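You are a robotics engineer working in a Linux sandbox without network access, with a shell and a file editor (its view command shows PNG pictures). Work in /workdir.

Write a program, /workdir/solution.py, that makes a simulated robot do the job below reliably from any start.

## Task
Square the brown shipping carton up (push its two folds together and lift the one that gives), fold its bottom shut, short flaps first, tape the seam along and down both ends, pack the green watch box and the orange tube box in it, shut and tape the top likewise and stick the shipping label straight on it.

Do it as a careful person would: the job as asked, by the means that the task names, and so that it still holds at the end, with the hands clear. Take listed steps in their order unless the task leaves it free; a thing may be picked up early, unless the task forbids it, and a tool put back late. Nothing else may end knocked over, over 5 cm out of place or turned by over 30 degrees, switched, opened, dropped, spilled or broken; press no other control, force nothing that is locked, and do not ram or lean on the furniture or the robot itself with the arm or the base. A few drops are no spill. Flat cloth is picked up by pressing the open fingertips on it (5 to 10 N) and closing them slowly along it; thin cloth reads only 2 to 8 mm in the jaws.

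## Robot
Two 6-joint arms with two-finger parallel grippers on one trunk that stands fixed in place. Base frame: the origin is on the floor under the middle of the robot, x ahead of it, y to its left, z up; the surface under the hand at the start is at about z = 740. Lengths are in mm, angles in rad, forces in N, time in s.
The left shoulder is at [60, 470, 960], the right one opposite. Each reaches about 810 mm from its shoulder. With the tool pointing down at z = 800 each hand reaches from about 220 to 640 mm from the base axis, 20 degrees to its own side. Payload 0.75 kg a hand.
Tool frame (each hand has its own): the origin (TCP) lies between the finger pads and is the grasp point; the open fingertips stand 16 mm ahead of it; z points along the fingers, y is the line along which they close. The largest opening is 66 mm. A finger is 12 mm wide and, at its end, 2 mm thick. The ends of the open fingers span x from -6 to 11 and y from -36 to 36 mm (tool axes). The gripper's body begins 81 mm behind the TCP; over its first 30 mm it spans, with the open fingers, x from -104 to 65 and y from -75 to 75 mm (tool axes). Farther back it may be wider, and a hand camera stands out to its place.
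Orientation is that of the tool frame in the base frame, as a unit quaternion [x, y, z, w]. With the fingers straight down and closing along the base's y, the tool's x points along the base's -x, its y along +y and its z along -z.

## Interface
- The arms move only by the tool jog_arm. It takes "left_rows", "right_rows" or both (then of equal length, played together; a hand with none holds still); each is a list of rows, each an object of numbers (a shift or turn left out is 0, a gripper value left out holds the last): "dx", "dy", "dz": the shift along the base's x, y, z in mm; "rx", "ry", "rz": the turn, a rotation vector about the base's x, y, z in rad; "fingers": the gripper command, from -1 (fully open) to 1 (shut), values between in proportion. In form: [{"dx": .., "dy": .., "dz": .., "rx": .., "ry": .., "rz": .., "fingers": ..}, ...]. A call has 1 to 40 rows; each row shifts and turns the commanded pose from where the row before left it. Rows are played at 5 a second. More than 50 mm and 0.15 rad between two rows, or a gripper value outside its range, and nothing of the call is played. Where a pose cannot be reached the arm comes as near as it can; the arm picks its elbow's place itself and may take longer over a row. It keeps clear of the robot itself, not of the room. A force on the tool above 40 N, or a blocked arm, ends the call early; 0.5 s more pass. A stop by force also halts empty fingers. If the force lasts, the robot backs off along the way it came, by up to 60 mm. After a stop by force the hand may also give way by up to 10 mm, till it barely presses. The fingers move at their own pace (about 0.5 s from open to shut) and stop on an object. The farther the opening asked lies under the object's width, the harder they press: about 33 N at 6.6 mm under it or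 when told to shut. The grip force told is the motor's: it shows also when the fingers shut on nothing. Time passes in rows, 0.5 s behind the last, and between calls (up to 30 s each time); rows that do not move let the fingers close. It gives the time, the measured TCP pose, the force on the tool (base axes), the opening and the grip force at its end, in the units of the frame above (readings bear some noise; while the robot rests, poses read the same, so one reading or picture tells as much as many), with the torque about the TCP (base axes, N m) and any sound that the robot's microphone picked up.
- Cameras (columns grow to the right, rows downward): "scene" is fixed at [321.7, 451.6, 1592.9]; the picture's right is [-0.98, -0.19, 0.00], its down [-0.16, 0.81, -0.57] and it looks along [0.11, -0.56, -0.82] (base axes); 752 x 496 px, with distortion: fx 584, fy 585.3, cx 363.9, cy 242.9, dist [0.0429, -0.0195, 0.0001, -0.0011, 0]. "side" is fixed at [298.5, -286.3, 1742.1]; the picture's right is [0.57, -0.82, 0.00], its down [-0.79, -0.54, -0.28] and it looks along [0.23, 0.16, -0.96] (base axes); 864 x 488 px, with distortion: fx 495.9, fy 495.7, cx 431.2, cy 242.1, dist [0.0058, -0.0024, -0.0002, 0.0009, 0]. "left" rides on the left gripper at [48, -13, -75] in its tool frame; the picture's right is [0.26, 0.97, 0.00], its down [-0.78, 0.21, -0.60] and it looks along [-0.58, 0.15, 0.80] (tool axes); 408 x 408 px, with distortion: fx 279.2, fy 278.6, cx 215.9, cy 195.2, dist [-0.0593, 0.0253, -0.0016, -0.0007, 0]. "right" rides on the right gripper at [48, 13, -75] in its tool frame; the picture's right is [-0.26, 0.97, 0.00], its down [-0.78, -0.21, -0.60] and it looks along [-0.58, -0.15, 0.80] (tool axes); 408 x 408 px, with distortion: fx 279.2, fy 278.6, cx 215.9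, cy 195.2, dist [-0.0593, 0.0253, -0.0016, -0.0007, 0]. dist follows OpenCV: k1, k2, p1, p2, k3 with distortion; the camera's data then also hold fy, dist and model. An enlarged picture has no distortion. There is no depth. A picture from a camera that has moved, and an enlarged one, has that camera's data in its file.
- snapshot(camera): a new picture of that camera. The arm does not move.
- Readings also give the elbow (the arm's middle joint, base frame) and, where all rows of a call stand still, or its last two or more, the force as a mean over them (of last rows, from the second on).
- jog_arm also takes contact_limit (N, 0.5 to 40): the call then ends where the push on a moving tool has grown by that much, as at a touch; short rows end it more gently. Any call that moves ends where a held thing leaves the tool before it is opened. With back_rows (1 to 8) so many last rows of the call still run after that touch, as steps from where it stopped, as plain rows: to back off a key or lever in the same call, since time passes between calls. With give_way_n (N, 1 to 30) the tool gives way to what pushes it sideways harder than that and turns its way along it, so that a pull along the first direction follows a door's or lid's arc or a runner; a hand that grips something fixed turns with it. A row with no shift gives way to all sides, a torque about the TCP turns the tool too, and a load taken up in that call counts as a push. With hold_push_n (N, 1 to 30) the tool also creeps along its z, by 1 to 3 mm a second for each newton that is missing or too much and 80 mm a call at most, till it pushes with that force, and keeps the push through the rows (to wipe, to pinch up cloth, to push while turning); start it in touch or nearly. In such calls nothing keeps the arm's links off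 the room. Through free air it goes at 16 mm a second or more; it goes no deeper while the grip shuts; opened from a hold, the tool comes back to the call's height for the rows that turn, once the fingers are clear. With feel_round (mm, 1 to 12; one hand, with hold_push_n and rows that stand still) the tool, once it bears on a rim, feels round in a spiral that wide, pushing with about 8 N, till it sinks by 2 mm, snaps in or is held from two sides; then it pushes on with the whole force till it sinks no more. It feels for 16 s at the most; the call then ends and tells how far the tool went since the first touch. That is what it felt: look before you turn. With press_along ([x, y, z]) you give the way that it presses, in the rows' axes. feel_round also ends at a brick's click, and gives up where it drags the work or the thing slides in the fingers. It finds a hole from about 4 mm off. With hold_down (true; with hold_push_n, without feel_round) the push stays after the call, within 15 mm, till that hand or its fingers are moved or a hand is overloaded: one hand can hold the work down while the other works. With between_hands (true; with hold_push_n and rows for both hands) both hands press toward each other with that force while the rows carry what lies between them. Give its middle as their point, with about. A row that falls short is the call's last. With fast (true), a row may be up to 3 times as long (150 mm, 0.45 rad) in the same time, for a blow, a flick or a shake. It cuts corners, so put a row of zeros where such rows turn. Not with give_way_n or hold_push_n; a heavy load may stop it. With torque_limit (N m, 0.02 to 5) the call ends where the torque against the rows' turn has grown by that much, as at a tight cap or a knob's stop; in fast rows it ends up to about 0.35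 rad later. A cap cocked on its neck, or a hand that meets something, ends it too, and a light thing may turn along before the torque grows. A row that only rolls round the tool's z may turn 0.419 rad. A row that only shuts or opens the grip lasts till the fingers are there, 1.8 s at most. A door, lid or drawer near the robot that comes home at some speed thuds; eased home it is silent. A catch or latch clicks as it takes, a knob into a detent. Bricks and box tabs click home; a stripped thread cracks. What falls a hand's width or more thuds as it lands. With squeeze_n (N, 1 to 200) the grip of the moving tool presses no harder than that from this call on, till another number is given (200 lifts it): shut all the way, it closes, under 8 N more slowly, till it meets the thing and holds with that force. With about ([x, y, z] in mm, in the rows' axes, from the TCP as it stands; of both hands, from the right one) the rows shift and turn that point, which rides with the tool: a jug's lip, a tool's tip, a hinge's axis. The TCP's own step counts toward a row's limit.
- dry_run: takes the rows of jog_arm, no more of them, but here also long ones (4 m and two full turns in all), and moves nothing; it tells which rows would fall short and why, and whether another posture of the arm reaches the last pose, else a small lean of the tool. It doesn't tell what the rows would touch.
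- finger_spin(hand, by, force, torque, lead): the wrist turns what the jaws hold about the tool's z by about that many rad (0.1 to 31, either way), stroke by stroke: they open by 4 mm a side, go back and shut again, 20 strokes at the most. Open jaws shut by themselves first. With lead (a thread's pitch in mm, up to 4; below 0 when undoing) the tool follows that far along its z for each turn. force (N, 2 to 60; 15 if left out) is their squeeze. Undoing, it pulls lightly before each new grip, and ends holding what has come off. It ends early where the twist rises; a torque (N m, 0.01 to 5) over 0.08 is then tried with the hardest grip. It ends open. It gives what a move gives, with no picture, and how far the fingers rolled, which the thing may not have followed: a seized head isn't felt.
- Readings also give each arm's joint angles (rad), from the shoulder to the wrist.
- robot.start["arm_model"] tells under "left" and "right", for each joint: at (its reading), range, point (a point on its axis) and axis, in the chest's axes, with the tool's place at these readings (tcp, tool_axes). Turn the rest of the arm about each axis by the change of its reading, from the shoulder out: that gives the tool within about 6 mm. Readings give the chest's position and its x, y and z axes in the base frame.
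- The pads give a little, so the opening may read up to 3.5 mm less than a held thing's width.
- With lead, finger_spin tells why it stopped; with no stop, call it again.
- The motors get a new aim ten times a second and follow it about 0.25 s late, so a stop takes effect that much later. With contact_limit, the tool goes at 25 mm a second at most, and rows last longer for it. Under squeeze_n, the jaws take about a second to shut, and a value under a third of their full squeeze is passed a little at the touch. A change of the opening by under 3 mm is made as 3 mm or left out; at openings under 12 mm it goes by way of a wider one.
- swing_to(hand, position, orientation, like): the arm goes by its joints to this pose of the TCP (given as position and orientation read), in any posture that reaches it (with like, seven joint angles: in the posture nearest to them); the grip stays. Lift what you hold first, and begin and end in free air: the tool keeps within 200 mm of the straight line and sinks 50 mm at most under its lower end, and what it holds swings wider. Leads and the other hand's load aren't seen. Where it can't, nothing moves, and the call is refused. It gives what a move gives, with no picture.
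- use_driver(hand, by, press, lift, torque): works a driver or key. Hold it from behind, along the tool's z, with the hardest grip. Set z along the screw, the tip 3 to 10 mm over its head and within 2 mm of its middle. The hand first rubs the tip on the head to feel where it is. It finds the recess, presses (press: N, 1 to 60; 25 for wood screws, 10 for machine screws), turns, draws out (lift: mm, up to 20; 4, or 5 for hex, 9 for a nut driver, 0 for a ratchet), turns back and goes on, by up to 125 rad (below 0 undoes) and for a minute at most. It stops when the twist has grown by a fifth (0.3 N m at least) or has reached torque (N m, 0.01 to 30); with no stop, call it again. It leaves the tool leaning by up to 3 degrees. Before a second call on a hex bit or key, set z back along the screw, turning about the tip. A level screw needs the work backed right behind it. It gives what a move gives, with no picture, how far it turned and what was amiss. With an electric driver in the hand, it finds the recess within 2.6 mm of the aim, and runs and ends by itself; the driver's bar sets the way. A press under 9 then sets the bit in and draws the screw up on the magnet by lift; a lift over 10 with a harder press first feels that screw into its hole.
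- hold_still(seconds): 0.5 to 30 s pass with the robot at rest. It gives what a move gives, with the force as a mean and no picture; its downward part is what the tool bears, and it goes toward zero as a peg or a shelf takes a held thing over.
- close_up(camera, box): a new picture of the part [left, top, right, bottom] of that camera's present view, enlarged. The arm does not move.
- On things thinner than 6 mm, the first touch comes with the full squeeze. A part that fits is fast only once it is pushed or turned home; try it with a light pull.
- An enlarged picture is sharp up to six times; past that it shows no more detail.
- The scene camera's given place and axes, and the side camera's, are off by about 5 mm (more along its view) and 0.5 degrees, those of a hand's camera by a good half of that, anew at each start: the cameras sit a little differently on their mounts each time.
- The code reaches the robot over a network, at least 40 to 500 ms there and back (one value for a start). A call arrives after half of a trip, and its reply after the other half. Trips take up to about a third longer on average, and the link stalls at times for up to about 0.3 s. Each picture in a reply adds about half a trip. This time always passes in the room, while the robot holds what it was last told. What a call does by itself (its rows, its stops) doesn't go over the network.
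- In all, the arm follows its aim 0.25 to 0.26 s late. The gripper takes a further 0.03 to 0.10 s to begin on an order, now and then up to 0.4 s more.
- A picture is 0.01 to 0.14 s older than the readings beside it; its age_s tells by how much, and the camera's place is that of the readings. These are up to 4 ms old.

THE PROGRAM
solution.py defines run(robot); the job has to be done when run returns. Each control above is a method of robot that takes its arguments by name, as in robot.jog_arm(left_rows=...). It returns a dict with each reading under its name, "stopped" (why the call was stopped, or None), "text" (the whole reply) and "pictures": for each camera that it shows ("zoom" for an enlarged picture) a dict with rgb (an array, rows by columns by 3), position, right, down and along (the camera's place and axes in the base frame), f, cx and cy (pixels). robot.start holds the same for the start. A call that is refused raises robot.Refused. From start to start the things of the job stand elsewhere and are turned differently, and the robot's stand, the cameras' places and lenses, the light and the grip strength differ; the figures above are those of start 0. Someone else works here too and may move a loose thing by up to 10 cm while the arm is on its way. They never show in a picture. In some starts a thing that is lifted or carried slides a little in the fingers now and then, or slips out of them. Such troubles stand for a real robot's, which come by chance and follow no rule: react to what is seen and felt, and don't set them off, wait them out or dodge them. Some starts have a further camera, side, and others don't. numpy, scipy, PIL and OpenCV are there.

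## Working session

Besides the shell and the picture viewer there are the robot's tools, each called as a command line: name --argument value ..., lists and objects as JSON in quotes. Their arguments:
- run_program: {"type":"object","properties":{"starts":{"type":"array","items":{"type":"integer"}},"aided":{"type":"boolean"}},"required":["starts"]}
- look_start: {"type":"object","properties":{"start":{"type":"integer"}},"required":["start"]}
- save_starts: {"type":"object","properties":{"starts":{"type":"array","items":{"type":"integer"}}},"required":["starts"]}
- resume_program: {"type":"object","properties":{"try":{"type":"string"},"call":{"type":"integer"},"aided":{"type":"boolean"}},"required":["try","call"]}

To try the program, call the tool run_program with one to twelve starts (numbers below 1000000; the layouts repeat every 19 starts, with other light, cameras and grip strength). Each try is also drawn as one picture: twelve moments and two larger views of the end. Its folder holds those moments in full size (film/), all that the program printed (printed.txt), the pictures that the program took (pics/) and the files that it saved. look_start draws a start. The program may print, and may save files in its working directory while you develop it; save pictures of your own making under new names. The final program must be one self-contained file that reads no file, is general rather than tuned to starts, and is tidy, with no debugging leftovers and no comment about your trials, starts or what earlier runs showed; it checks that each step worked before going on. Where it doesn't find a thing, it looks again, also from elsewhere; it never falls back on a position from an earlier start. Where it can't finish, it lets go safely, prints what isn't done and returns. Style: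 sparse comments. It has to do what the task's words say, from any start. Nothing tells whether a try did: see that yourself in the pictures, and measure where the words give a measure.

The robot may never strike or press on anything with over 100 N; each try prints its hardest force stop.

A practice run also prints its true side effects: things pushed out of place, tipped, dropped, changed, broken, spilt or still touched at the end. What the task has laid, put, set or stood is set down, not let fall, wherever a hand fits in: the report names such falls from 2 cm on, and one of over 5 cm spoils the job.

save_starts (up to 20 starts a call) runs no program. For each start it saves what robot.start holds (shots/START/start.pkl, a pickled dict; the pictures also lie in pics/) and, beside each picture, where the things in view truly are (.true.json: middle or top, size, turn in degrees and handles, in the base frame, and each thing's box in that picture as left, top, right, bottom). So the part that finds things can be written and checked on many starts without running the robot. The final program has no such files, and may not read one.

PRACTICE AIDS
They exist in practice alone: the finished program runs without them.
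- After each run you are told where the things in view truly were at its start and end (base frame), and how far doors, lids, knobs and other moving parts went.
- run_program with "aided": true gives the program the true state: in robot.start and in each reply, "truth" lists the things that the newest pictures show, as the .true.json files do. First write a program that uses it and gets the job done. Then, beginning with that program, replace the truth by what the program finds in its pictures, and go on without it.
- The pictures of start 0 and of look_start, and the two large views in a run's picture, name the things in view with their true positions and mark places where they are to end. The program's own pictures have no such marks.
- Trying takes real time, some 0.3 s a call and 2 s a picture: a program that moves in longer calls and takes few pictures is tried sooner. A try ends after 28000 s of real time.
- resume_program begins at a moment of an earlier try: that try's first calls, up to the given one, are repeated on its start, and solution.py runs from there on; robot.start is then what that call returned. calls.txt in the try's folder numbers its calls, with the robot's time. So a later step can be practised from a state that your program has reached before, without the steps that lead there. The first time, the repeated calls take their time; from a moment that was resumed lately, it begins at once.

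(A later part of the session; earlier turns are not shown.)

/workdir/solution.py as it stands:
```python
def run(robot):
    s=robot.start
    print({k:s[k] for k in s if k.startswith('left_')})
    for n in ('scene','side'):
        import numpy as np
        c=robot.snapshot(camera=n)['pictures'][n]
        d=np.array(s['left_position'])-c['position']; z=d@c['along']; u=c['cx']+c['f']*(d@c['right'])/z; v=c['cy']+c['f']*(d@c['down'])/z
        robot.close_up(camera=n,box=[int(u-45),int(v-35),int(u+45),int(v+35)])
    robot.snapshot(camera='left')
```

```bash
cd /workdir && cat src/65_shut.py src/85_job.py src/90_run.py && cat dev/xjob.py dev/mk.sh dev/lg
```

```text
ACROSS, ASIDE = (-8, -22), (8, 50)  # where the left fingertip holds the shut flaps, before and after the first tape is on


class Shutting(Squaring):
    def crease(self, bend, sides):
        """Bends flaps in or out; sides: arm -> side. The back of a finger bears on the flap's edge, so the push is nearly upright."""
        rig, box = self.rig, self.carton
        sense, slope, beyond, ways = np.sign(bend), 15, 24, {}
        angles = np.r_[np.linspace(0, sense * min(abs(bend), 90 - slope), 7), np.linspace(90, bend, 4) if bend > 90 else []]
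        for arm, side in sides.items():
            _, along, out, _ = box.hinge(side)

            def fold(lean, flip, aside):
                way, R0 = [], rot(rad(lean) * pointing(sense * out, slope - 90)) @ chisel(sense * out, WEDGE + slope, flip)
                R1 = rot(rad(0.7 * lean) * out) @ chisel(out, 90, flip)
                ahead = R0 @ vec(0, flip * math.sin(rad(WEDGE)), math.cos(rad(WEDGE))) * beyond
                for a in sense * np.maximum(sense * angles, sense * box.upper[side]):
                    past = max(0, a - 90 + slope)
                    edge = box.on_flap(side, a, FLAP, aside, CARD * (sense > 0))[0]
                    way.append(with_point(vec(0, -2 * flip, 16), edge + rot(-rad(past) * along) @ ahead, rot(past / 50 * unrot(R1 @ R0.T)) @ R0))
                return [(way[0][0] + 20 * Z, R0)] + way

            sign = -1 if side == NEAR else 1
            options = [(sign * l, f, sign * y) for l in (0, 15, 30, -15) for y in (0, -12, 12, -24) for f in (1, -1)]
            others = np.delete(box.panels(), [side, 4 + side], 0)
            _, ways[arm], q = self.choose(arm, fold, options, self.around(arm, ('carton',), [others]), -4, opening=0)
            arm.tip = TIP
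            self.travel(arm, q, SHUT)
        self.carton_still_there()
        rig.settle(*sides)
        rig.move({arm: way[1:2] for arm, way in ways.items()}, step=7)
        for i, a in enumerate(angles):
            rig.move({arm: [way[1 + i]] for arm, way in ways.items()}, loads=dict.fromkeys(sides, -np.interp(abs(a), (22, 50), (22, 4)) * Z), step=5, rest=2 * (i == 0))
            self.note('fold %d' % a)
        rig.move({arm: way[-2:-5:-1] for arm, way in ways.items()}, loads=dict.fromkeys(sides, 0 * Z), step=12)
        for arm, side in sides.items():
            self.leave(arm, 30 * Z, 70 * Z)
            box.upper[side] = 0.55 * (bend - 11 * sense)
        box.skew *= 0.4
        self.note('creased')

    def nip(self, side):
        """Squeezes a folded short flap against its wall."""
        rig, right, box = self.rig, self.right, self.carton
        hinge, along, out, _ = box.hinge(side)
        right.tip = TIP

        def straddle(lean, flip, aside):
            R = rot(rad(lean) * out) @ frame(-Z, flip * out)
            return [with_point(TIP, hinge + aside * along + x * out + z * Z, R) for x, z in ((-20, 55), (-22, -34), (-3, -34))]

        sign = 1 if side == FAR else -1
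        options = [(sign * l, f, sign * y) for l in (18, 26, 10, 0) for y in (0, -12, 12) for f in (1, -1)]
        others = np.delete(box.panels(), [side, 4 + side], 0)
        option, way, q = self.choose(right, straddle, options, self.around(right, ('carton',), [others]), -4, opening=[65, 65, 14])
        self.travel(right, q, OPEN)
        self.carton_still_there()
        rig.settle(right)
        rig.move({right: way[1:2]}, loads={right: -3 * Z}, step=10)
        self.note('astride')
        if right.point[2] > box.p[2] - 20:
            raise Trouble('a finger landed on the wall')
        for t in (0.33, 0.66, 1):
            rig.move({right: [(way[1][0] + t * (way[2][0] - way[1][0]), None)]}, {right: 1 - (65 - 53 * t) / 33}, step=4, squeeze_n=14, rest=2)
            self.note('nip %.1f' % t)
        rig.move({right: way[1:2]}, {right: OPEN}, {right: 0 * Z}, step=8, squeeze_n=200)
        rig.move({right: way[:1]}, step=15)
        box.upper[side] = 92
        self.note('nipped')

    def fold_long_flaps(self):
        """The hands push the long flaps against each other, so that the carton stays put."""
        rig, left, right, box = self.rig, self.left, self.right, self.carton
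        sides, r = {left: LEFT, right: RIGHT}, 54
        start = box.upper[[LEFT, RIGHT]]
        even = max(45, start.max())
        bends = np.linspace(0, even - start.min(), 9)
        angles = np.vstack([np.minimum(start + bends[:, None], even), np.linspace((even, even), (90, 90), 5)[1:]]).T
        ways, loads = {}, {}
        for (arm, side), turning in zip(sides.items(), angles):
            sign = 1 if arm is left else -1

            def push(heading, flip):
                way = [with_point(TIP, box.on_flap(side, a, r, 8 if arm is left else 22, CARD + off)[0],
                                  chisel(box.heading(-sign * (90 - heading)), np.clip(a + 48, 8, 35 if arm is left else 42), flip))
                       for a, off in [(turning[0], 22)] + [(a, 1) for a in turning]]
                return way + [self.pressing(x, y, up, 35, heading, flip) for x, y in (ACROSS, ASIDE) for up in (0, 20) if arm is left]

            option, ways[arm], q = self.choose(arm, push, [(h, f) for h in ((12, 25, 0) if arm is left else (0, -12, 12)) for f in (1, -1)],
                                               self.around(arm, ('carton', 'arm')), opening=0)
            loads[arm] = [-box.on_flap(side, a, 0)[1] * min(260, 20 + 7 * (a - turning[0])) / r for a in turning]
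            arm.tip = TIP
            self.travel(arm, q, SHUT)
            if arm is left:
                self.holding = option
        self.carton_still_there()
        rig.settle(left, right)
        for i in range(len(angles[0])):
            rig.move({arm: [way[1 + i]] for arm, way in ways.items()}, loads={arm: f[i] for arm, f in loads.items()}, step=8)
            self.note('fold %d %d' % tuple(angles[:, i]))
        rig.move({left: [(None, None)], right: [(None, None)]}, loads={left: -6 * Z, right: -10 * Z}, rest=2)
        box.upper[[LEFT, RIGHT]] = 90
        self.note('folded')
        if max(left.point[2], right.point[2]) > box.p[2] + 22:
            raise Trouble('the long flaps did not go down')

    def pressing(self, x, y, up, pitch, heading, flip):
        return with_point(TIP, self.carton.at(x, y, CARD + 2 + up), chisel(self.carton.heading(heading - 90), pitch, flip))

    def hold_seam(self):
        """The back of the left finger slides across the seam and holds both flaps."""
        way = [self.pressing(ACROSS[0], y, up, pitch, *self.holding) for y, up, pitch in ((15, 4, 31), (ACROSS[1], 4, 31), (ACROSS[1], 0, 35))]
        self.rig.move({self.left: way}, loads={self.left: [-5 * Z, -5 * Z, -14 * Z]}, step=6, rest=2)
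        self.note('palm')
        self.leave(self.right, 20 * Z, 60 * Z - 60 * self.carton.R[:, 1])
        self.see_carton(self.right)
        if self.carton.upper.min() < 72:
            raise Trouble('the flaps are not shut')

    def fold_short_flap(self, side):
        """Bent far enough, the flap stays lying flat."""
        right = self.right
        if self.carton.upper[side] < 48:
            self.bring_carton(self.place, 20)
            self.crease(125, {right: side})
            self.see_carton(right)
        if 40 < self.carton.upper[side] < 82:
            self.nip(side)
            self.see_carton(right)
        if self.carton.upper[side] < 76:
            raise Trouble('a short flap does not lie flat')

    def splay(self):
        """Both long flaps at once, so that the carton does not tip."""
        if self.carton.upper[[LEFT, RIGHT]].max() > -22:
            self.crease(-80, {self.left: LEFT, self.right: RIGHT})
            self.park(self.left)
            self.see_carton(self.right)
        if self.carton.upper[[LEFT, RIGHT]].max() > -18:
            raise Trouble('the long flaps do not stay apart')


class Job(Labelling):
    def steps(self):
        def shut(end):
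            return [('fold the far short flap of the ' + end, lambda: self.fold_short_flap(FAR)),
                    ('fold the near short flap of the ' + end, lambda: self.fold_short_flap(NEAR)),
                    ('fold the long flaps of the %s and tape them' % end, self.tape_shut)]

        return [('find the things', self.survey), ('square the carton', self.square), *shut('bottom'),
                ('turn the carton over', self.turn_over), ('open its top', self.splay),
                ('pack the green box', self.pack_green), ('pack the orange box', self.pack_orange), *shut('top'),
                ('stick the label on', self.label), ('clear the hands', lambda: self.park(self.right))]

    def free(self, arm):
        """Takes a hand off the work. It keeps a box that it carries, and puts the gun back."""
        if self.carried and self.carried[0] is arm:
            if self.holds(*self.carried[:2]):
                return self.leave(arm, max(0, TABLE + 230 - arm.point[2]) * Z)
            self.carried = None
        if arm.weight[0] and arm.opening > 15:
            self.leave(arm, 60 * Z)
            return self.put_gun_back()
        arm.let_go()
        if arm.point[2] < TABLE + 280:
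            grip = {arm: max(OPEN, 1 - (arm.opening + 20) / 33)} if arm.opening > 1 and arm.squeeze > 3 else None
            self.rig.move({arm: [(None, None)]}, grip, {arm: 0 * Z}, rest=2, squeeze_n=200)
            self.leave(arm, 15 * Z - 30 * arm.goal[1][:, 2], 70 * Z - 60 * arm.goal[1][:, 2])

    def recover(self, why):
        for arm in (self.right, self.left):
            self.free(arm)
        empty = [arm for arm in (self.left, self.right) if not len(arm.held)]
        for arm in empty:
            self.park(arm)
        if self.carton:
            self.see_carton(empty[-1])

    def persist(self, step, tries=4):
        for left in reversed(range(tries)):
            try:
                return step()
            except (Trouble, self.rig.robot.Refused) as why:
                self.recover(why)
                if not left:
                    raise

    def give_up(self):
        """Sets a carried box back where it was taken, and clears the hands."""
        if self.carried:
                self.set_back()
        for act in (self.free, self.park):
            for arm in (self.right, self.left):
                    act(arm)


def run(robot):
    job = Job(robot)
    steps = job.steps()
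    for i, (_, step) in enumerate(steps):
        try:
            job.persist(step)
        except Exception as why:
            job.give_up()
            print('Stopped: %s. Not done: %s.' % (why, '; '.join(name for name, _ in steps[i:])))
            return
    print('The carton is packed, taped and labelled.')


class Counting:
    def __init__(self, robot, n=0):
        self.robot, self.n, self.start, self.Refused = robot, n, robot.start, robot.Refused

    def __getattr__(self, name):
        f = getattr(self.robot, name)
        def call(**k):
            self.n += 1
            return f(**k)
        return call


def tblock(t, grow=0):
    return block(vec(*t['centre']), rot_z(rad(t['yaw'])), vec(*t['size']) + grow)


class Truthful:
    def note(self, tag=''):
        c = self.true_carton(False)
        loc = (lambda a: (a.point - c.p) @ c.R) if c else (lambda a: a.point)
        if SIM: return
        print('%-10s t=%.0f' % (tag, self.rig.last['time_s']), *[v for a in (self.left, self.right) if not c or norm(loc(a)) < 330 for v in (a.name[0].upper(), np.round(loc(a)).astype(int), np.round(a.force).astype(int))], 'op %.1f' % self.right.opening,
              *((np.round(c.p).astype(int), 'yaw %.0f tilt %.0f skew %.0f' % (np.degrees(np.arctan2(c.R[1, 0], c.R[0, 0])), np.degrees(np.arccos(c.R[2, 2])), c.skew), np.round(np.nan_to_num(c.upper, nan=999)).astype(int), np.round(np.nan_to_num(c.lower, nan=999)).astype(int)) if c else (angs(), [TR['carton'].get(k) for k in ('centre', 'yaw', 'tilt')])))
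        if tag in ('gripped', 'lifted', 'low', 'set', 'packed') and c:
            print('      ', *[v for n in ('green watch box', 'orange tube box') if n in TR for v in (n[:5], np.round((vec(*TR[n]['centre']) - c.p) @ c.R), TR[n]['yaw'], TR[n]['tilt'])], 'op', self.left.opening, self.rig.last['left_grip_force'])
        if tag in getattr(self, 'labels', ()):
            arm = self.left
            self.rig.zoom('scene', self.carton.at(0, 30, 20), 130)
            t = TR.get('shipping label'); print('      label', t and {k: t[k] for k in ('centre', 'yaw', 'tilt', 'size', 'foot_top_z') if k in t}, t and c and np.round((vec(*t['centre']) - c.p) @ c.R), arm.opening)
        if tag in getattr(self, 'shots', ()):
            self.rig.look('scene')
        if tag in getattr(self, 'zooms', ()):
            for n in self.rig.fixed: self.rig.zoom(n, self.carton.p, 190)
        if self.right.weight[0] and 'handles' in TR.get('red tape gun', {}) and c:
            p, R = self.right.pose; G = R @ GUN_HOLD.T; t = TR['red tape gun']; c0 = vec(*t['centre'])
            turn = np.cross(unit(G @ vec(-93.4, -17, 0)), unit(vec(*t['handles'][0]) - c0)); roller = c0 + rot(turn) @ G @ ROLLER
            print('      roller', np.round((roller - c.p) @ c.R).astype(int), 'off in gun', np.round((roller - p - G @ (ROLLER - GUN_GRIP)) @ G).astype(int), 'turn', np.round(np.degrees(turn @ G), 1), 'T', np.round(self.rig.last['right_torque'], 1))

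    def chosen(self, arm, way_for, best):
        print('  choose', arm.name, getattr(way_for, 'func', way_for).__name__, 'room %.1f' % best[0], tuple(getattr(o, '__name__', o) for o in best[1]), best[3])
        if best[0] < 8:
            things, how = self.asked; q = best[3]; T = things(*best[1]) if callable(things) else things
            for i, pose in enumerate(best[2]):
                q, room = arm.solve(*pose, q); parts = arm_solids(arm, q, np.broadcast_to(how.get('opening'), len(best[2]))[i]); k = how.get('skip', 0)
                g = gaps(parts[k:], T); h = gaps(parts[:-2], TRUNK) - 10; j = gaps(T, parts[k:]).argmin()
                if min(g.min(), h.min(), 150 * room, 150 * (abs(q[4]) - 0.25)) < best[0] + 4 or room < 0:
                    print('     pose', i, pose[0], 'q', q, 'room %.2f' % room, 'part', g.argmin() + k, 'gap %.1f' % g.min(), 'to', T[j, :8].mean(0), 'trunk', h.argmin(), '%.1f' % h.min())

    def choose(self, arm, way_for, options, things, least=2, **how):
        self.asked = things, how
        return super().choose(arm, way_for, options, things, least, **how)

    def true_carton(self, look=True):
        if SIM: return self.carton
        if look:
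            self.rig.look('scene')
        t = lambda n, k: vec(*TR['carton ' + n][k])
        try:
            f, b = vec(*TR['carton']['centre']), t('back wall', 'centre')
            down = unit(t('left wall', 'axis')); ex = unit(t('left wall', 'pivot') - t('back wall', 'pivot'))
        except KeyError:
            return None
        a = lambda n: TR.get('carton ' + n + ' flap', {}).get('now', np.nan)
        bottom, top = ([a(w + ' ' + e) for w in ('left', 'front', 'right', 'back')] for e in ('bottom', 'top'))
        if abs(down[2]) < 0.7: return None
        R = frame(down, np.cross(down, ex)); skew = 90 - ang('left wall')
        if down[2] < 0:
            R = R * (-1, 1, -1); skew = -skew
            bottom, top = [[v[2], v[1], v[0], v[3]] for v in (top, bottom)]
        return Carton((f + b) / 2 + 53 * R[:, 2], R, skew, bottom, top)

    def dump(self, tag, views, **more):
        self.dumps = getattr(self, 'dumps', 0) + 1
        if not SIM: pickle.dump(dict(views=pack_views(views), TR=TR, things=self.things, poses=self.poses, **more), open('d%03d_%s.pkl' % (self.dumps, tag), 'wb'))

    def matched(self, name, views, pose, clear, shown, like):
        t = true_pose(name); sym = 180 if name in GOODS else 360
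        print('  match %-7s' % name, np.round(pose[:2]).astype(int), '%4.0f' % np.degrees(pose[2]), 'views %d clear %.2f shown %.1f like %.2f' % (len(views), clear, shown, like),
              '' if t is None else 'err %s %.0f' % (np.round(pose[:2] - t[:2]).astype(int), (np.degrees(pose[2] - t[2]) + sym / 2) % sym - sym / 2))
        self.dump(name, views, pose=pose)

    def adjust(self, pose, sights):
        pose, mis = super().adjust(pose, sights)
        print('  calib', [n[0] for n, _, _ in sights], np.round(mis, 1).tolist())
        if 'carton left wall' in TR or 'carton' in TR:
            GAUGE[:] = np.zeros(3), 0.0
            TR.update({n: gauged(t) for n, t in RAW.items()}); t = true_flat()
            GAUGE[1] = wrap(pose[2] - t[2]); GAUGE[0] = np.r_[pose[:2] - rot_z(GAUGE[1])[:2, :2] @ t[:2], 0]
            TR.update({n: gauged(t) for n, t in RAW.items()})
            print('  gauge', pose[:2] - t[:2], np.degrees(GAUGE[1]).round(2))
        return pose, mis

    def see_raised_flap(self):
        if SIM:
            self.n_flap = getattr(self, 'n_flap', -44) + 44; return self.poses['flat'], self.n_flap
        pose, a = super().see_raised_flap()
        print('  flap', a, 'true', -TR.get('carton back bottom flap', {}).get('now', 0))
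        self.dump('flap', self.seen, pose=pose)
        return pose, a

    def recover(self, why):
        print('TROUBLE', why); self.note('trouble')
        if SIM: raise why
        return super().recover(why)

    def planned(self, what):
        print('  planned', what)

    def survey(self):
        if not SIM:
            super().survey(); print('  edge', self.edge); return
        self.edge = LAYOUT['edge']; self.floors = dict(green=9, orange=9)
        self.things = {'table': solids(corners((180, 1100), (-900, 900), (300, TABLE)))}
        for n, p in LAYOUT['poses'].items(): self.lay(n, p)
        self.park(self.left); self.park(self.right)

    def still_there(self, name, within=9):
        return self.poses[name] if SIM else super().still_there(name, within)

    def find(self, name, arm, first=0, distance=340):
        if not SIM: return super().find(name, arm, first, distance)
        self.lay(name, self.poses[name])
        if first: self.watch(arm, self.things[name][:, :8].reshape(-1, 3), distance)
        return self.poses[name]

    def carton_still_there(self):
        if not SIM: super().carton_still_there()

    def label_askew(self):
        return 0 if SIM else super().label_askew()

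    def lay_tape(self):
        return super().lay_tape() or SIM

    def see_inside(self, name):
        if SIM: return vec(0, -12, 0)
        spot = super().see_inside(name); print('  inside', name, spot); return spot

    def see_carton(self, arm, bends=True):
        if SIM: return self.watch(arm, self.carton_points(), 400)
        prior, ok = self.carton, True
        try:
            super().see_carton(arm, bends)
        except Trouble:
            if not (CRUTCH and self.true_carton(False)): raise
            ok = False
        c = self.true_carton(False)
        if c:
            c.upper = np.where(np.isnan(c.upper), self.carton.upper, c.upper)
            if not ok or norm((c.pose - self.carton.pose) * (1, 1, 100)) > 7 or abs(c.upper - self.carton.upper).max() > 14 or abs(c.skew - self.carton.skew) > 5:
                print('  VISION FAIL')
                if CRUTCH: self.carton = prior.moved(c.pose).but(skew=c.skew, upper=c.upper)
        self.note('seen')

    def fitted(self, box, clear, shown, arm):
        c = self.true_carton(False)
        print('  fit%s views %d clear %.2f shown %.1f' % (' ' if arm else '?', len(self.seen), clear, shown),
              *(('err', np.round(box.p - c.p).astype(int), '%.0f skew %.0f' % (np.degrees(wrap(box.yaw - c.yaw)), box.skew - c.skew), np.round(np.nan_to_num(box.upper - c.upper)).astype(int)) if c else (box.pose, box.skew, box.upper)))
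        self.dump('carton', self.seen, prior=self.carton.__dict__, true=c and c.__dict__, arm=bool(arm))

    def taped(self, *what):
        print('  TAPE', what)


CRUTCH = False
SIM = NO_SIDE = False


def freeze(v):
    if isinstance(v, Carton): return ('Carton', v.__dict__)
    if isinstance(v, Camera): return ('Camera', {k: x for k, x in v.__dict__.items() if k not in ('rgb', 'given')}, v.rgb.shape)
    if isinstance(v, Arm): return ('Arm', v.name)
    if isinstance(v, tuple) and v and isinstance(v[0], Arm): return None
    return v


def thaw(v, rig):
    if isinstance(v, tuple) and v and isinstance(v[0], str):
        if v[0] == 'Carton': return Carton(**v[1])
        if v[0] == 'Arm': return rig.arms[v[1]]
        if v[0] == 'Camera':
            cam = Camera.__new__(Camera); cam.__dict__.update(v[1]); cam.rgb = np.zeros(v[2], np.uint8); return cam
    return v


def xrun(robot, cls, stages, state=None):
    """Runs the stages, with a checkpoint after each."""
    if NO_SIDE and 'side' in robot.start.get('pictures', {}): del robot.start['pictures']['side']
    robot = Counting(robot)
    job = cls(robot); rig = job.rig; JOBS.append(job)
    done = []
    if state:
        d = pickle.loads(zlib.decompress(state))
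        robot.n, done = d['n'], d['done']
        RAW.update(d['RAW']); GAUGE[:] = d['GAUGE']; TR.update({n: gauged(t) for n, t in RAW.items()})
        for h, a in rig.arms.items():
            a.__dict__.update({k: thaw(v, rig) for k, v in d['arms'][h].items()}); a.read(robot.start) if not SIM else None
        rig.fixed_err = d['fixed_err']; rig.fixed = {n: thaw(c, rig) for n, c in d['fixed'].items()}
        for k, v in d['job'].items(): setattr(job, k, thaw(v, rig))
        if SIM:
            for a in rig.arms.values(): robot.robot.sync(a)
    rig.heard(robot.start)
    for i, (name, step) in enumerate(job.steps()[:stages]):
        if i < len(done): continue
        print('==', i, name, 't=%.0f' % rig.last['time_s'], 'calls', robot.n, 'cpu %.0f' % time.process_time())
        try:
            job.persist(step)
        except Trouble as e:
            print('GAVE UP', e); job.note('trouble')
            if SIM: raise
            return job
        done.append(name)
        plain = {k: freeze(v) for k, v in job.__dict__.items() if k not in ('rig', 'left', 'right', 'shots', 'asked', 'seen')}
        d = dict(n=robot.n, done=done, RAW=RAW, GAUGE=GAUGE, arms={h: {k: freeze(v) for k, v in a.__dict__.items()} for h, a in rig.arms.items()}, fixed_err=rig.fixed_err, job=plain,
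                 fixed={n: freeze(c) for n, c in rig.fixed.items()})
        open('ck%02d.pkl' % i, 'wb').write(zlib.compress(pickle.dumps(d)))
    print('== end t=%.0f' % rig.last['time_s'], 'calls', robot.n, 'cpu %.0f' % time.process_time())
    return job
#!/bin/bash
# mk.sh [run-dir-prefix stage]   (embeds the checkpoint after that stage)
cd /workdir; cat src/[0-8]*.py dev/xlib.py dev/xjob.py > solution.py
python3 - "$@" >> solution.py <<'P'
import sys,glob,pickle,zlib
a=sys.argv[1:]
if len(a)>1:
    d=sorted(glob.glob('/workdir/runs/%s'%a[0]) or glob.glob('/workdir/runs/%s*'%a[0]))[-1]; b=open(d+'/ck%02d.pkl'%int(a[1]),'rb').read()
    print('STATE =',repr(b)); s=pickle.loads(zlib.decompress(b)); sys.stderr.write('resume %s call %d after %s\n'%(d.split('/')[-1],s['n'],s['done'][-1]))
else: print('STATE = None')
P
cat dev/exp.py >> solution.py; python3 -m py_compile solution.py
#!/bin/bash
# lg [run prefix] [grep pattern]
r=${1:-$(ls /workdir/runs | tail -1 | cut -c1-3)}
for d in $(ls -dv /workdir/runs/${r}*); do echo "#### $(basename $d)"; grep -E "${2:-.}" $d/log.txt; grep -A12 Traceback $d/printed.txt | tail -8; done
```

```bash
cd /workdir && cat src/20_body.py src/25_things.py src/50_hands.py
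```

```text
def corners(x, y, z):
    return np.array([(a, b, c) for a in x for b in y for c in z], float)


def solids(*shapes):
    """Convex solids, each as its eight corners and its three axes."""
    return np.array([np.vstack([points, np.eye(3)]) for points in shapes]).reshape(-1, 11, 3)


def placed(parts, p, R):
    parts = parts @ R.T
    parts[:, :8] += p
    return parts


def block(centre, R, size):
    return placed(solids(corners(*np.outer(size, (-0.5, 0.5)))), centre, R)


def above(parts, z):
    parts = parts.copy()
    parts[:, :8, 2] = np.maximum(parts[:, :8, 2], z)
    return parts


def gaps(A, B, far=60.0):
    """The distance, or a little less, from each solid of A to the nearest of B; below 0 they overlap."""
    low_a, high_a, low_b, high_b = A[:, None, :8].min(2), A[:, None, :8].max(2), B[:, :8].min(1), B[:, :8].max(1)
    rough = np.minimum(far, np.linalg.norm(np.maximum(0, np.maximum(low_a - high_b, low_b - high_a)), axis=-1))
    i, j = np.nonzero(rough < far)
    if len(i):
        a, b = A[i], B[j]
        across = np.cross(a[:, 8:, None], b[:, None, 8:]).reshape(-1, 9, 3) + 1e-7
        axes = np.concatenate([a[:, 8:], b[:, 8:], across / np.linalg.norm(across, axis=-1, keepdims=True)], 1)
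        pa, pb = axes @ a[:, :8].transpose(0, 2, 1), axes @ b[:, :8].transpose(0, 2, 1)
        apart = np.maximum(pa.min(2) - pb.max(2), pb.min(2) - pa.max(2)).max(1)
        rough[i, j] = np.where(rough[i, j] > 0, np.maximum(apart, rough[i, j]), apart)
    return np.minimum(far, rough.min(1, initial=far))


FINGER_CUTS = [corners((-w, w), (0, t), (z,)) for z, w, t in ((16, 6, 2), (-8, 14, 17), (-32, 22, 32), (-81, 32, 38))]
FINGER = [np.vstack(pair) for pair in zip(FINGER_CUTS, FINGER_CUTS[1:])]
FINGERS = 2 * len(FINGER)


@functools.lru_cache(None)
def hand_solids(name, opening):
    """The fingers and the gripper's body in the tool frame."""
    side = 1 if name == 'left' else -1
    return solids(*[(piece + opening / 2 * Y) * (1, s, 1) for piece in FINGER for s in (1, -1)],
                  corners((-33, 33), (-75, 75), (-128, -81)), corners((33, 65), (-13 * side - 16, -13 * side + 16), (-111, -79)),
                  corners((-104, -33), (-30, 30), (-111, -85)), corners((-118, -33), (-30, 30), (-145, -111)),
                  corners((-35, 35), (-40, 40), (-228, -128)))


def arm_solids(arm, q=None, opening=None):
    """The hand, what it holds, the forearm and the upper arm."""
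    q = arm.q if q is None else q
    elbow, wrist = arm.chain(q + arm.err[:6])[2:]
    side = rot_z(q[0] * arm.sign[0])[:, 1]
    hand = np.concatenate([hand_solids(arm.name, round(arm.opening if opening is None else opening)), arm.held])
    links = [block((a + b) / 2, frame(b - a, side), (w, w, norm(b - a) + 50)) for a, b, w in ((elbow, wrist, 80), (arm.shoulder, elbow, 120))]
    return np.concatenate([placed(hand, *arm.place(q))] + links)


TRUNK = solids(corners((-300, 160), (-700, 700), (0, 845)),
               *[corners((-45, 165), (y - 105, y + 105), (0, 1000)) for y in (-470, 470)])


def clearance(arm, qs, things, opening=None, skip=0):
    """For each posture, the arm's distance from the things and its hand's from the trunk; skip leaves out the foremost solids."""
    parts = np.array([arm_solids(arm, q, gap) for q, gap in zip(qs, np.broadcast_to(opening, len(qs)))])
    return np.minimum(gaps(parts[:, skip:].reshape(-1, 11, 3), things).reshape(len(qs), -1).min(1),
                      gaps(parts[:, :-2].reshape(-1, 11, 3), TRUNK).reshape(len(qs), -1).min(1) - 10)


def find_way(arm, q0, q1, things, opening, margin):
    """Postures that lead from q0 to q1 clear of the things, or None."""
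    weight = vec(500, 450, 350, 130, 200, 90)
    ends = np.minimum(margin, clearance(arm, [q0, q1], things, opening)) - 3

    def free(a, b):
        qs = a + np.linspace(0, 1, int(norm((b - a) * weight) / 22) + 3)[1:-1, None] * (b - a)
        need = np.minimum(*[end + margin / 190 * np.linalg.norm((qs - q) * weight, axis=1) for end, q in zip(ends, (q0, q1))])
        return (clearance(arm, qs, things, opening) >= np.minimum(margin, need)).all()

    if free(q0, q1):
        return [q1]
    nodes, rng = [], np.random.default_rng(margin)
    low, high = arm.LOW + vec(0.1, 0.1, 0.5, 0.1, 2.15 if min(q0[4], q1[4]) > 0 else 0.1, 0.1), arm.HIGH - 0.1
    for q in (q0, q1):
        p, R = arm.place(q)
        home = unit((arm.shoulder - p) * (1, 1, 0))
        for d in (60 * Z, 140 * Z, 240 * Z, -70 * R[:, 2], 90 * (Z - R[:, 2]), 90 * (Z + home), 190 * (Z + home), 120 * home):
            node, room = arm.solve(p + d, R, q)
            nodes += [node] * int(room > 0.02)
    for spread in (0.15, 0.35, 0.7):
        mix = rng.uniform(0, 1, (40, 1))
        nodes += list(np.clip(q0 + mix * (q1 - q0) + rng.normal(0, spread, (40, 6)) - (0, spread, 0, 0, 0, 0), low, high))
        nodes = [q for q, gap in zip(nodes, clearance(arm, nodes, things, opening)) if gap > min(margin, ends.min() + 10)]
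        points = np.array([q0, q1] + nodes)
        cost = np.linalg.norm((points[:, None] - points) * weight, axis=2) + 60
        cost[0, 1] = cost[1, 0] = 0
        known = set()
        for _ in range(150):
            before = dijkstra(cost, indices=1, return_predecessors=True)[1]
            if before[0] < 0:
                break
            way = [0]
            while way[-1] != 1:
                way.append(before[way[-1]])
            for i, j in zip(way, way[1:]):
                if (i, j) not in known and not free(points[i], points[j]):
                    cost[i, j] = cost[j, i] = 0
                    break
                known.add((i, j))
            else:
                return list(points[way[1:]])
    return None


def paint(cam, parts, margin=0):
    """The pixels that these solids cover."""
    mask = np.zeros(cam.rgb.shape[:2], np.uint8)
    for P in parts[:, :8]:
        depth = (P - cam.pos) @ cam.R[:, 2] - 12
        if depth.max() > 0:
            A, B, a, b = P[depth > 0], P[depth <= 0], depth[depth > 0], depth[depth <= 0]
            t = (a[:, None] / (a[:, None] - b))[..., None]
            P = np.vstack([A, (A[:, None] + t * (B - A[:, None])).reshape(-1, 3)])
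            c = (P - cam.pos) @ cam.R
            uv = c[:, :2] / c[:, 2:] * np.diag(cam.K)[:2] + cam.K[:2, 2]
            cv2.fillConvexPoly(mask, cv2.convexHull(np.round(uv).astype(np.int32)), 1)
    return cv2.dilate(mask, np.ones((2 * margin + 1,) * 2)) > 0


LONG, SHORT, HEIGHT, FLAP, CARD = 210.0, 150.0, 106.0, 76.0, 3.5
SPAN = LONG + SHORT
FAR, LEFT, NEAR, RIGHT = range(4)


class Carton:
    """The opened carton. Its frame lies in the middle of the upper rim, x along the seam. Flap angles: 0 straight, 90 shut."""

    def __init__(self, p, R, skew=0.0, upper=(0, 0, 0, 0), lower=(0, 0, 0, 0)):
        self.p, self.R, self.skew = np.array(p, float), R, skew
        self.upper, self.lower = np.array(upper, float), np.array(lower, float)

    def but(self, **changes):
        return Carton(**{**self.__dict__, **changes})

    @property
    def yaw(self):
        return math.atan2(self.R[1, 0], self.R[0, 0])

    @property
    def pose(self):
        return vec(*self.p[:2], self.yaw)

    def moved(self, pose):
        return self.but(p=vec(*pose[:2], self.p[2]), R=rot_z(pose[2]))

    def solid(self):
        return block(self.at(0, 0, 2 - HEIGHT / 2), self.R, (LONG + 12, SHORT + 12, HEIGHT + 14))

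    def at(self, *P):
        return self.p + self.R @ vec(*P)

    def heading(self, degrees):
        return self.R @ rot_z(rad(degrees))[:, 0]

    def hinge(self, side):
        """The middle of a wall's upper crease, its direction, the wall's outward normal and half its length."""
        across = self.heading(90 - self.skew)
        arms = [self.R[:, 0] * LONG / 2, across * SHORT / 2, -self.R[:, 0] * LONG / 2, -across * SHORT / 2]
        along = unit(arms[(side + 1) % 4])
        return self.p + arms[side] - self.R[:, 2] * 4 * (side % 2 == 0), along, np.cross(along, self.R[:, 2]), norm(arms[(side + 1) % 4])

    def on_flap(self, side, angle, r, aside=0.0, off=CARD):
        """The point r from the crease and off from the inner face, and the flap's outward normal."""
        p, along, out, _ = self.hinge(side)
        c, s = math.cos(rad(angle)), math.sin(rad(angle))
        normal = c * out + s * self.R[:, 2]
        return p + r * (c * self.R[:, 2] - s * out) + aside * along + off * normal, normal

    def panels(self):
        """Solids for the four walls, the upper flaps and the lower flaps."""
        walls, flaps, up = [], [[], []], self.R[:, 2]
        for side in range(4):
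            p, along, out, half = self.hinge(side)
            tall = HEIGHT - 8 * (side % 2 == 0)
            walls.append(block(p + (CARD * out - tall * up) / 2, frame(up, out), (2 * half, CARD, tall)))
            for end, angle, crease, way in ((0, self.upper[side], p, up), (1, self.lower[side], p - tall * up, -up)):
                c, s = math.cos(rad(angle)), math.sin(rad(angle))
                d, normal = c * way - s * out, c * out + s * way
                flaps[end].append(block(crease + (FLAP * d + CARD * normal) / 2, frame(d, normal), (2 * half - 7, CARD, FLAP)))
        return np.concatenate(walls + flaps[0] + flaps[1])


# The tape gun in its own frame: lying on its side, x from the handle to the roller, z up.
ROLLER, ROLLER_RADIUS = vec(141.5, -50.5, 0), 12.0
GUN = solids(corners((-153, -27), (-30, -6), (-18, 18)), corners((-20, 90), (-47, 63), (-29, 29)), corners((90, 153), (-62, -20), (-29, 27)))

GOODS = {'green': vec(90, 55, 42), 'orange': vec(105, 38, 38)}
LABEL, FEEDER, BOARD = vec(114, 76), vec(118, 120, 75), vec(190, 160, 9)


def leaflet_solids(half=210):
    return solids(*[corners((x, 97), (-half, half), (0, z)) for x, z in ((-96, 50), (-63, 120), (-17, 190), (30, 265))])


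TIP = vec(0, 0, 16)
WORK = grid((300, 580), (-380, 20), TABLE + 40, 57)
WEDGE = 33  # degrees between a finger's pad and its back


class Hands:
    """Moves that keep clear of the known things."""

    def __init__(self, robot):
        self.rig = Rig(robot)
        self.left, self.right = self.rig.left, self.rig.right
        self.things, self.poses, self.floors, self.grey = {}, {}, {}, {}
        self.rng = np.random.default_rng(0)
        self.carton = self.carried = None
        self.tried = set()

    def around(self, arm, without=(), extra=()):
        parts = [solids()] + [s for name, s in self.things.items() if name not in without] + list(extra)
        if self.carton and 'carton' not in without:
            parts.append(self.carton.panels())
        if 'arm' not in without:
            parts.append(arm_solids(self.other(arm)))
        return np.concatenate(parts)

    def rate(self, arm, way, things, opening=None, skip=0, enough=20, at_end=solids()):
        """How much room a way leaves, in mm or the like, and the posture to begin it in."""
        q, room = arm.posture(way)
        if room < 0:
            return -100 + room, q
        qs = [q]
        for pose in way[1:]:
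            qs.append(arm.solve(*pose, qs[-1])[0])
        return min(enough, 150 * room, clearance(arm, qs, things, opening, skip).min(), clearance(arm, qs[-1:], at_end, np.ravel(opening)[-1])[0]), q

    def best(self, arm, way_for, options, things, **how):
        """The earliest option whose way leaves ample room, else the roomiest: the room, the option, its way and its posture."""
        best, top = None, -1e9
        for i, option in enumerate(options):
            way = way_for(*option)
            room, q = self.rate(arm, way, things, **how)
            score = room - 0.1 * i - 5 * (q[4] < 0) - 0.3 * abs(q - arm.goal_q).sum()
            if score > top:
                best, top = (room, option, way, q), score
            if top >= how.get('enough', 20) - 1 - 0.1 * i:
                break
        return best

    def choose(self, arm, way_for, options, things, least=2, **how):
        best = self.best(arm, way_for, options, things, **how)
        self.chosen(arm, way_for, best)
        if best[0] < least:
            raise Trouble('the %s hand has no room' % arm.name)
        return best[1:]

    def chosen(self, arm, way_for, best):
        pass

    def other(self, arm):
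        return self.left if arm is self.right else self.right

    def travel(self, arm, q, grip=None):
        for _ in range(3):
            opening, things = arm.opening if grip is None else max(arm.opening, 33 * (1 - grip)), self.around(arm)
            way = next(filter(None, (find_way(arm, arm.goal_q, q, things, opening, margin) for margin in (28, 18, 10))), None)
            if way is None:
                raise Trouble('no free way for the %s hand' % arm.name)
            why = self.rig.sweep(arm, way, grip)
            if not why and abs(arm.q - q).max() < 0.2:
                return
            if why and why != 'out of reach':
                break
        raise Trouble('the %s hand was held up (%s)' % (arm.name, why))

    def hold(self, arm, parts):
        p, R = arm.pose
        arm.take(placed(parts, -R.T @ p, R.T))

    def leave(self, arm, *shifts, grip=None, step=15):
        """Takes the load off and draws the hand away, nearer to its shoulder where it would be out of reach."""
        p, R = arm.goal
        way, home = [], unit((arm.shoulder - p) * (1, 1, 0))
        for d in shifts:
            way.append(next(((p + d + k * home, R) for k in range(0, 60, 4) if arm.solve(p + d + k * home, R)[1] > 0.005), (p, R)))
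        self.rig.move({arm: way}, None if grip is None else {arm: grip}, {arm: 0 * Z}, step=step)

    def share(self, name, points, postures={}):
        """How many of the points a camera would see."""
        rig = self.rig
        if name in HANDS:
            arm = rig.arms[name]
            cam = arm.lens.at(*arm.camera(postures.get(arm, arm.q)))
        else:
            cam = rig.corrected(name, rig.fixed[name])
        parts = np.concatenate([in_sight(arm, cam, postures.get(arm, arm.q)) for arm in rig.arms.values()])
        return np.mean(cam.inside(cam.project(points), 5) & ~hidden(cam.pos, points, parts))

    def park(self, arm, grip=None):
        """Out of the other arm's way and of the fixed cameras' sight."""
        postures = [arm.solve(vec(x, y * arm.side, z), fork(X, 90), vec(0, 0, 1.5, 0, 1.5, 0))[0]
                    for x, y, z in ((300, 380, 1080), (260, 300, 1120), (300, 560, 1080), (240, 700, 1100))]
        worth = [sum(self.share(name, WORK, {arm: q}) for name in self.rig.fixed) - 0.04 * i for i, q in enumerate(postures)]
        q = postures[np.argmax(worth)]
        if abs(q - arm.goal_q).max() > 0.01:
            self.travel(arm, q, grip)
```

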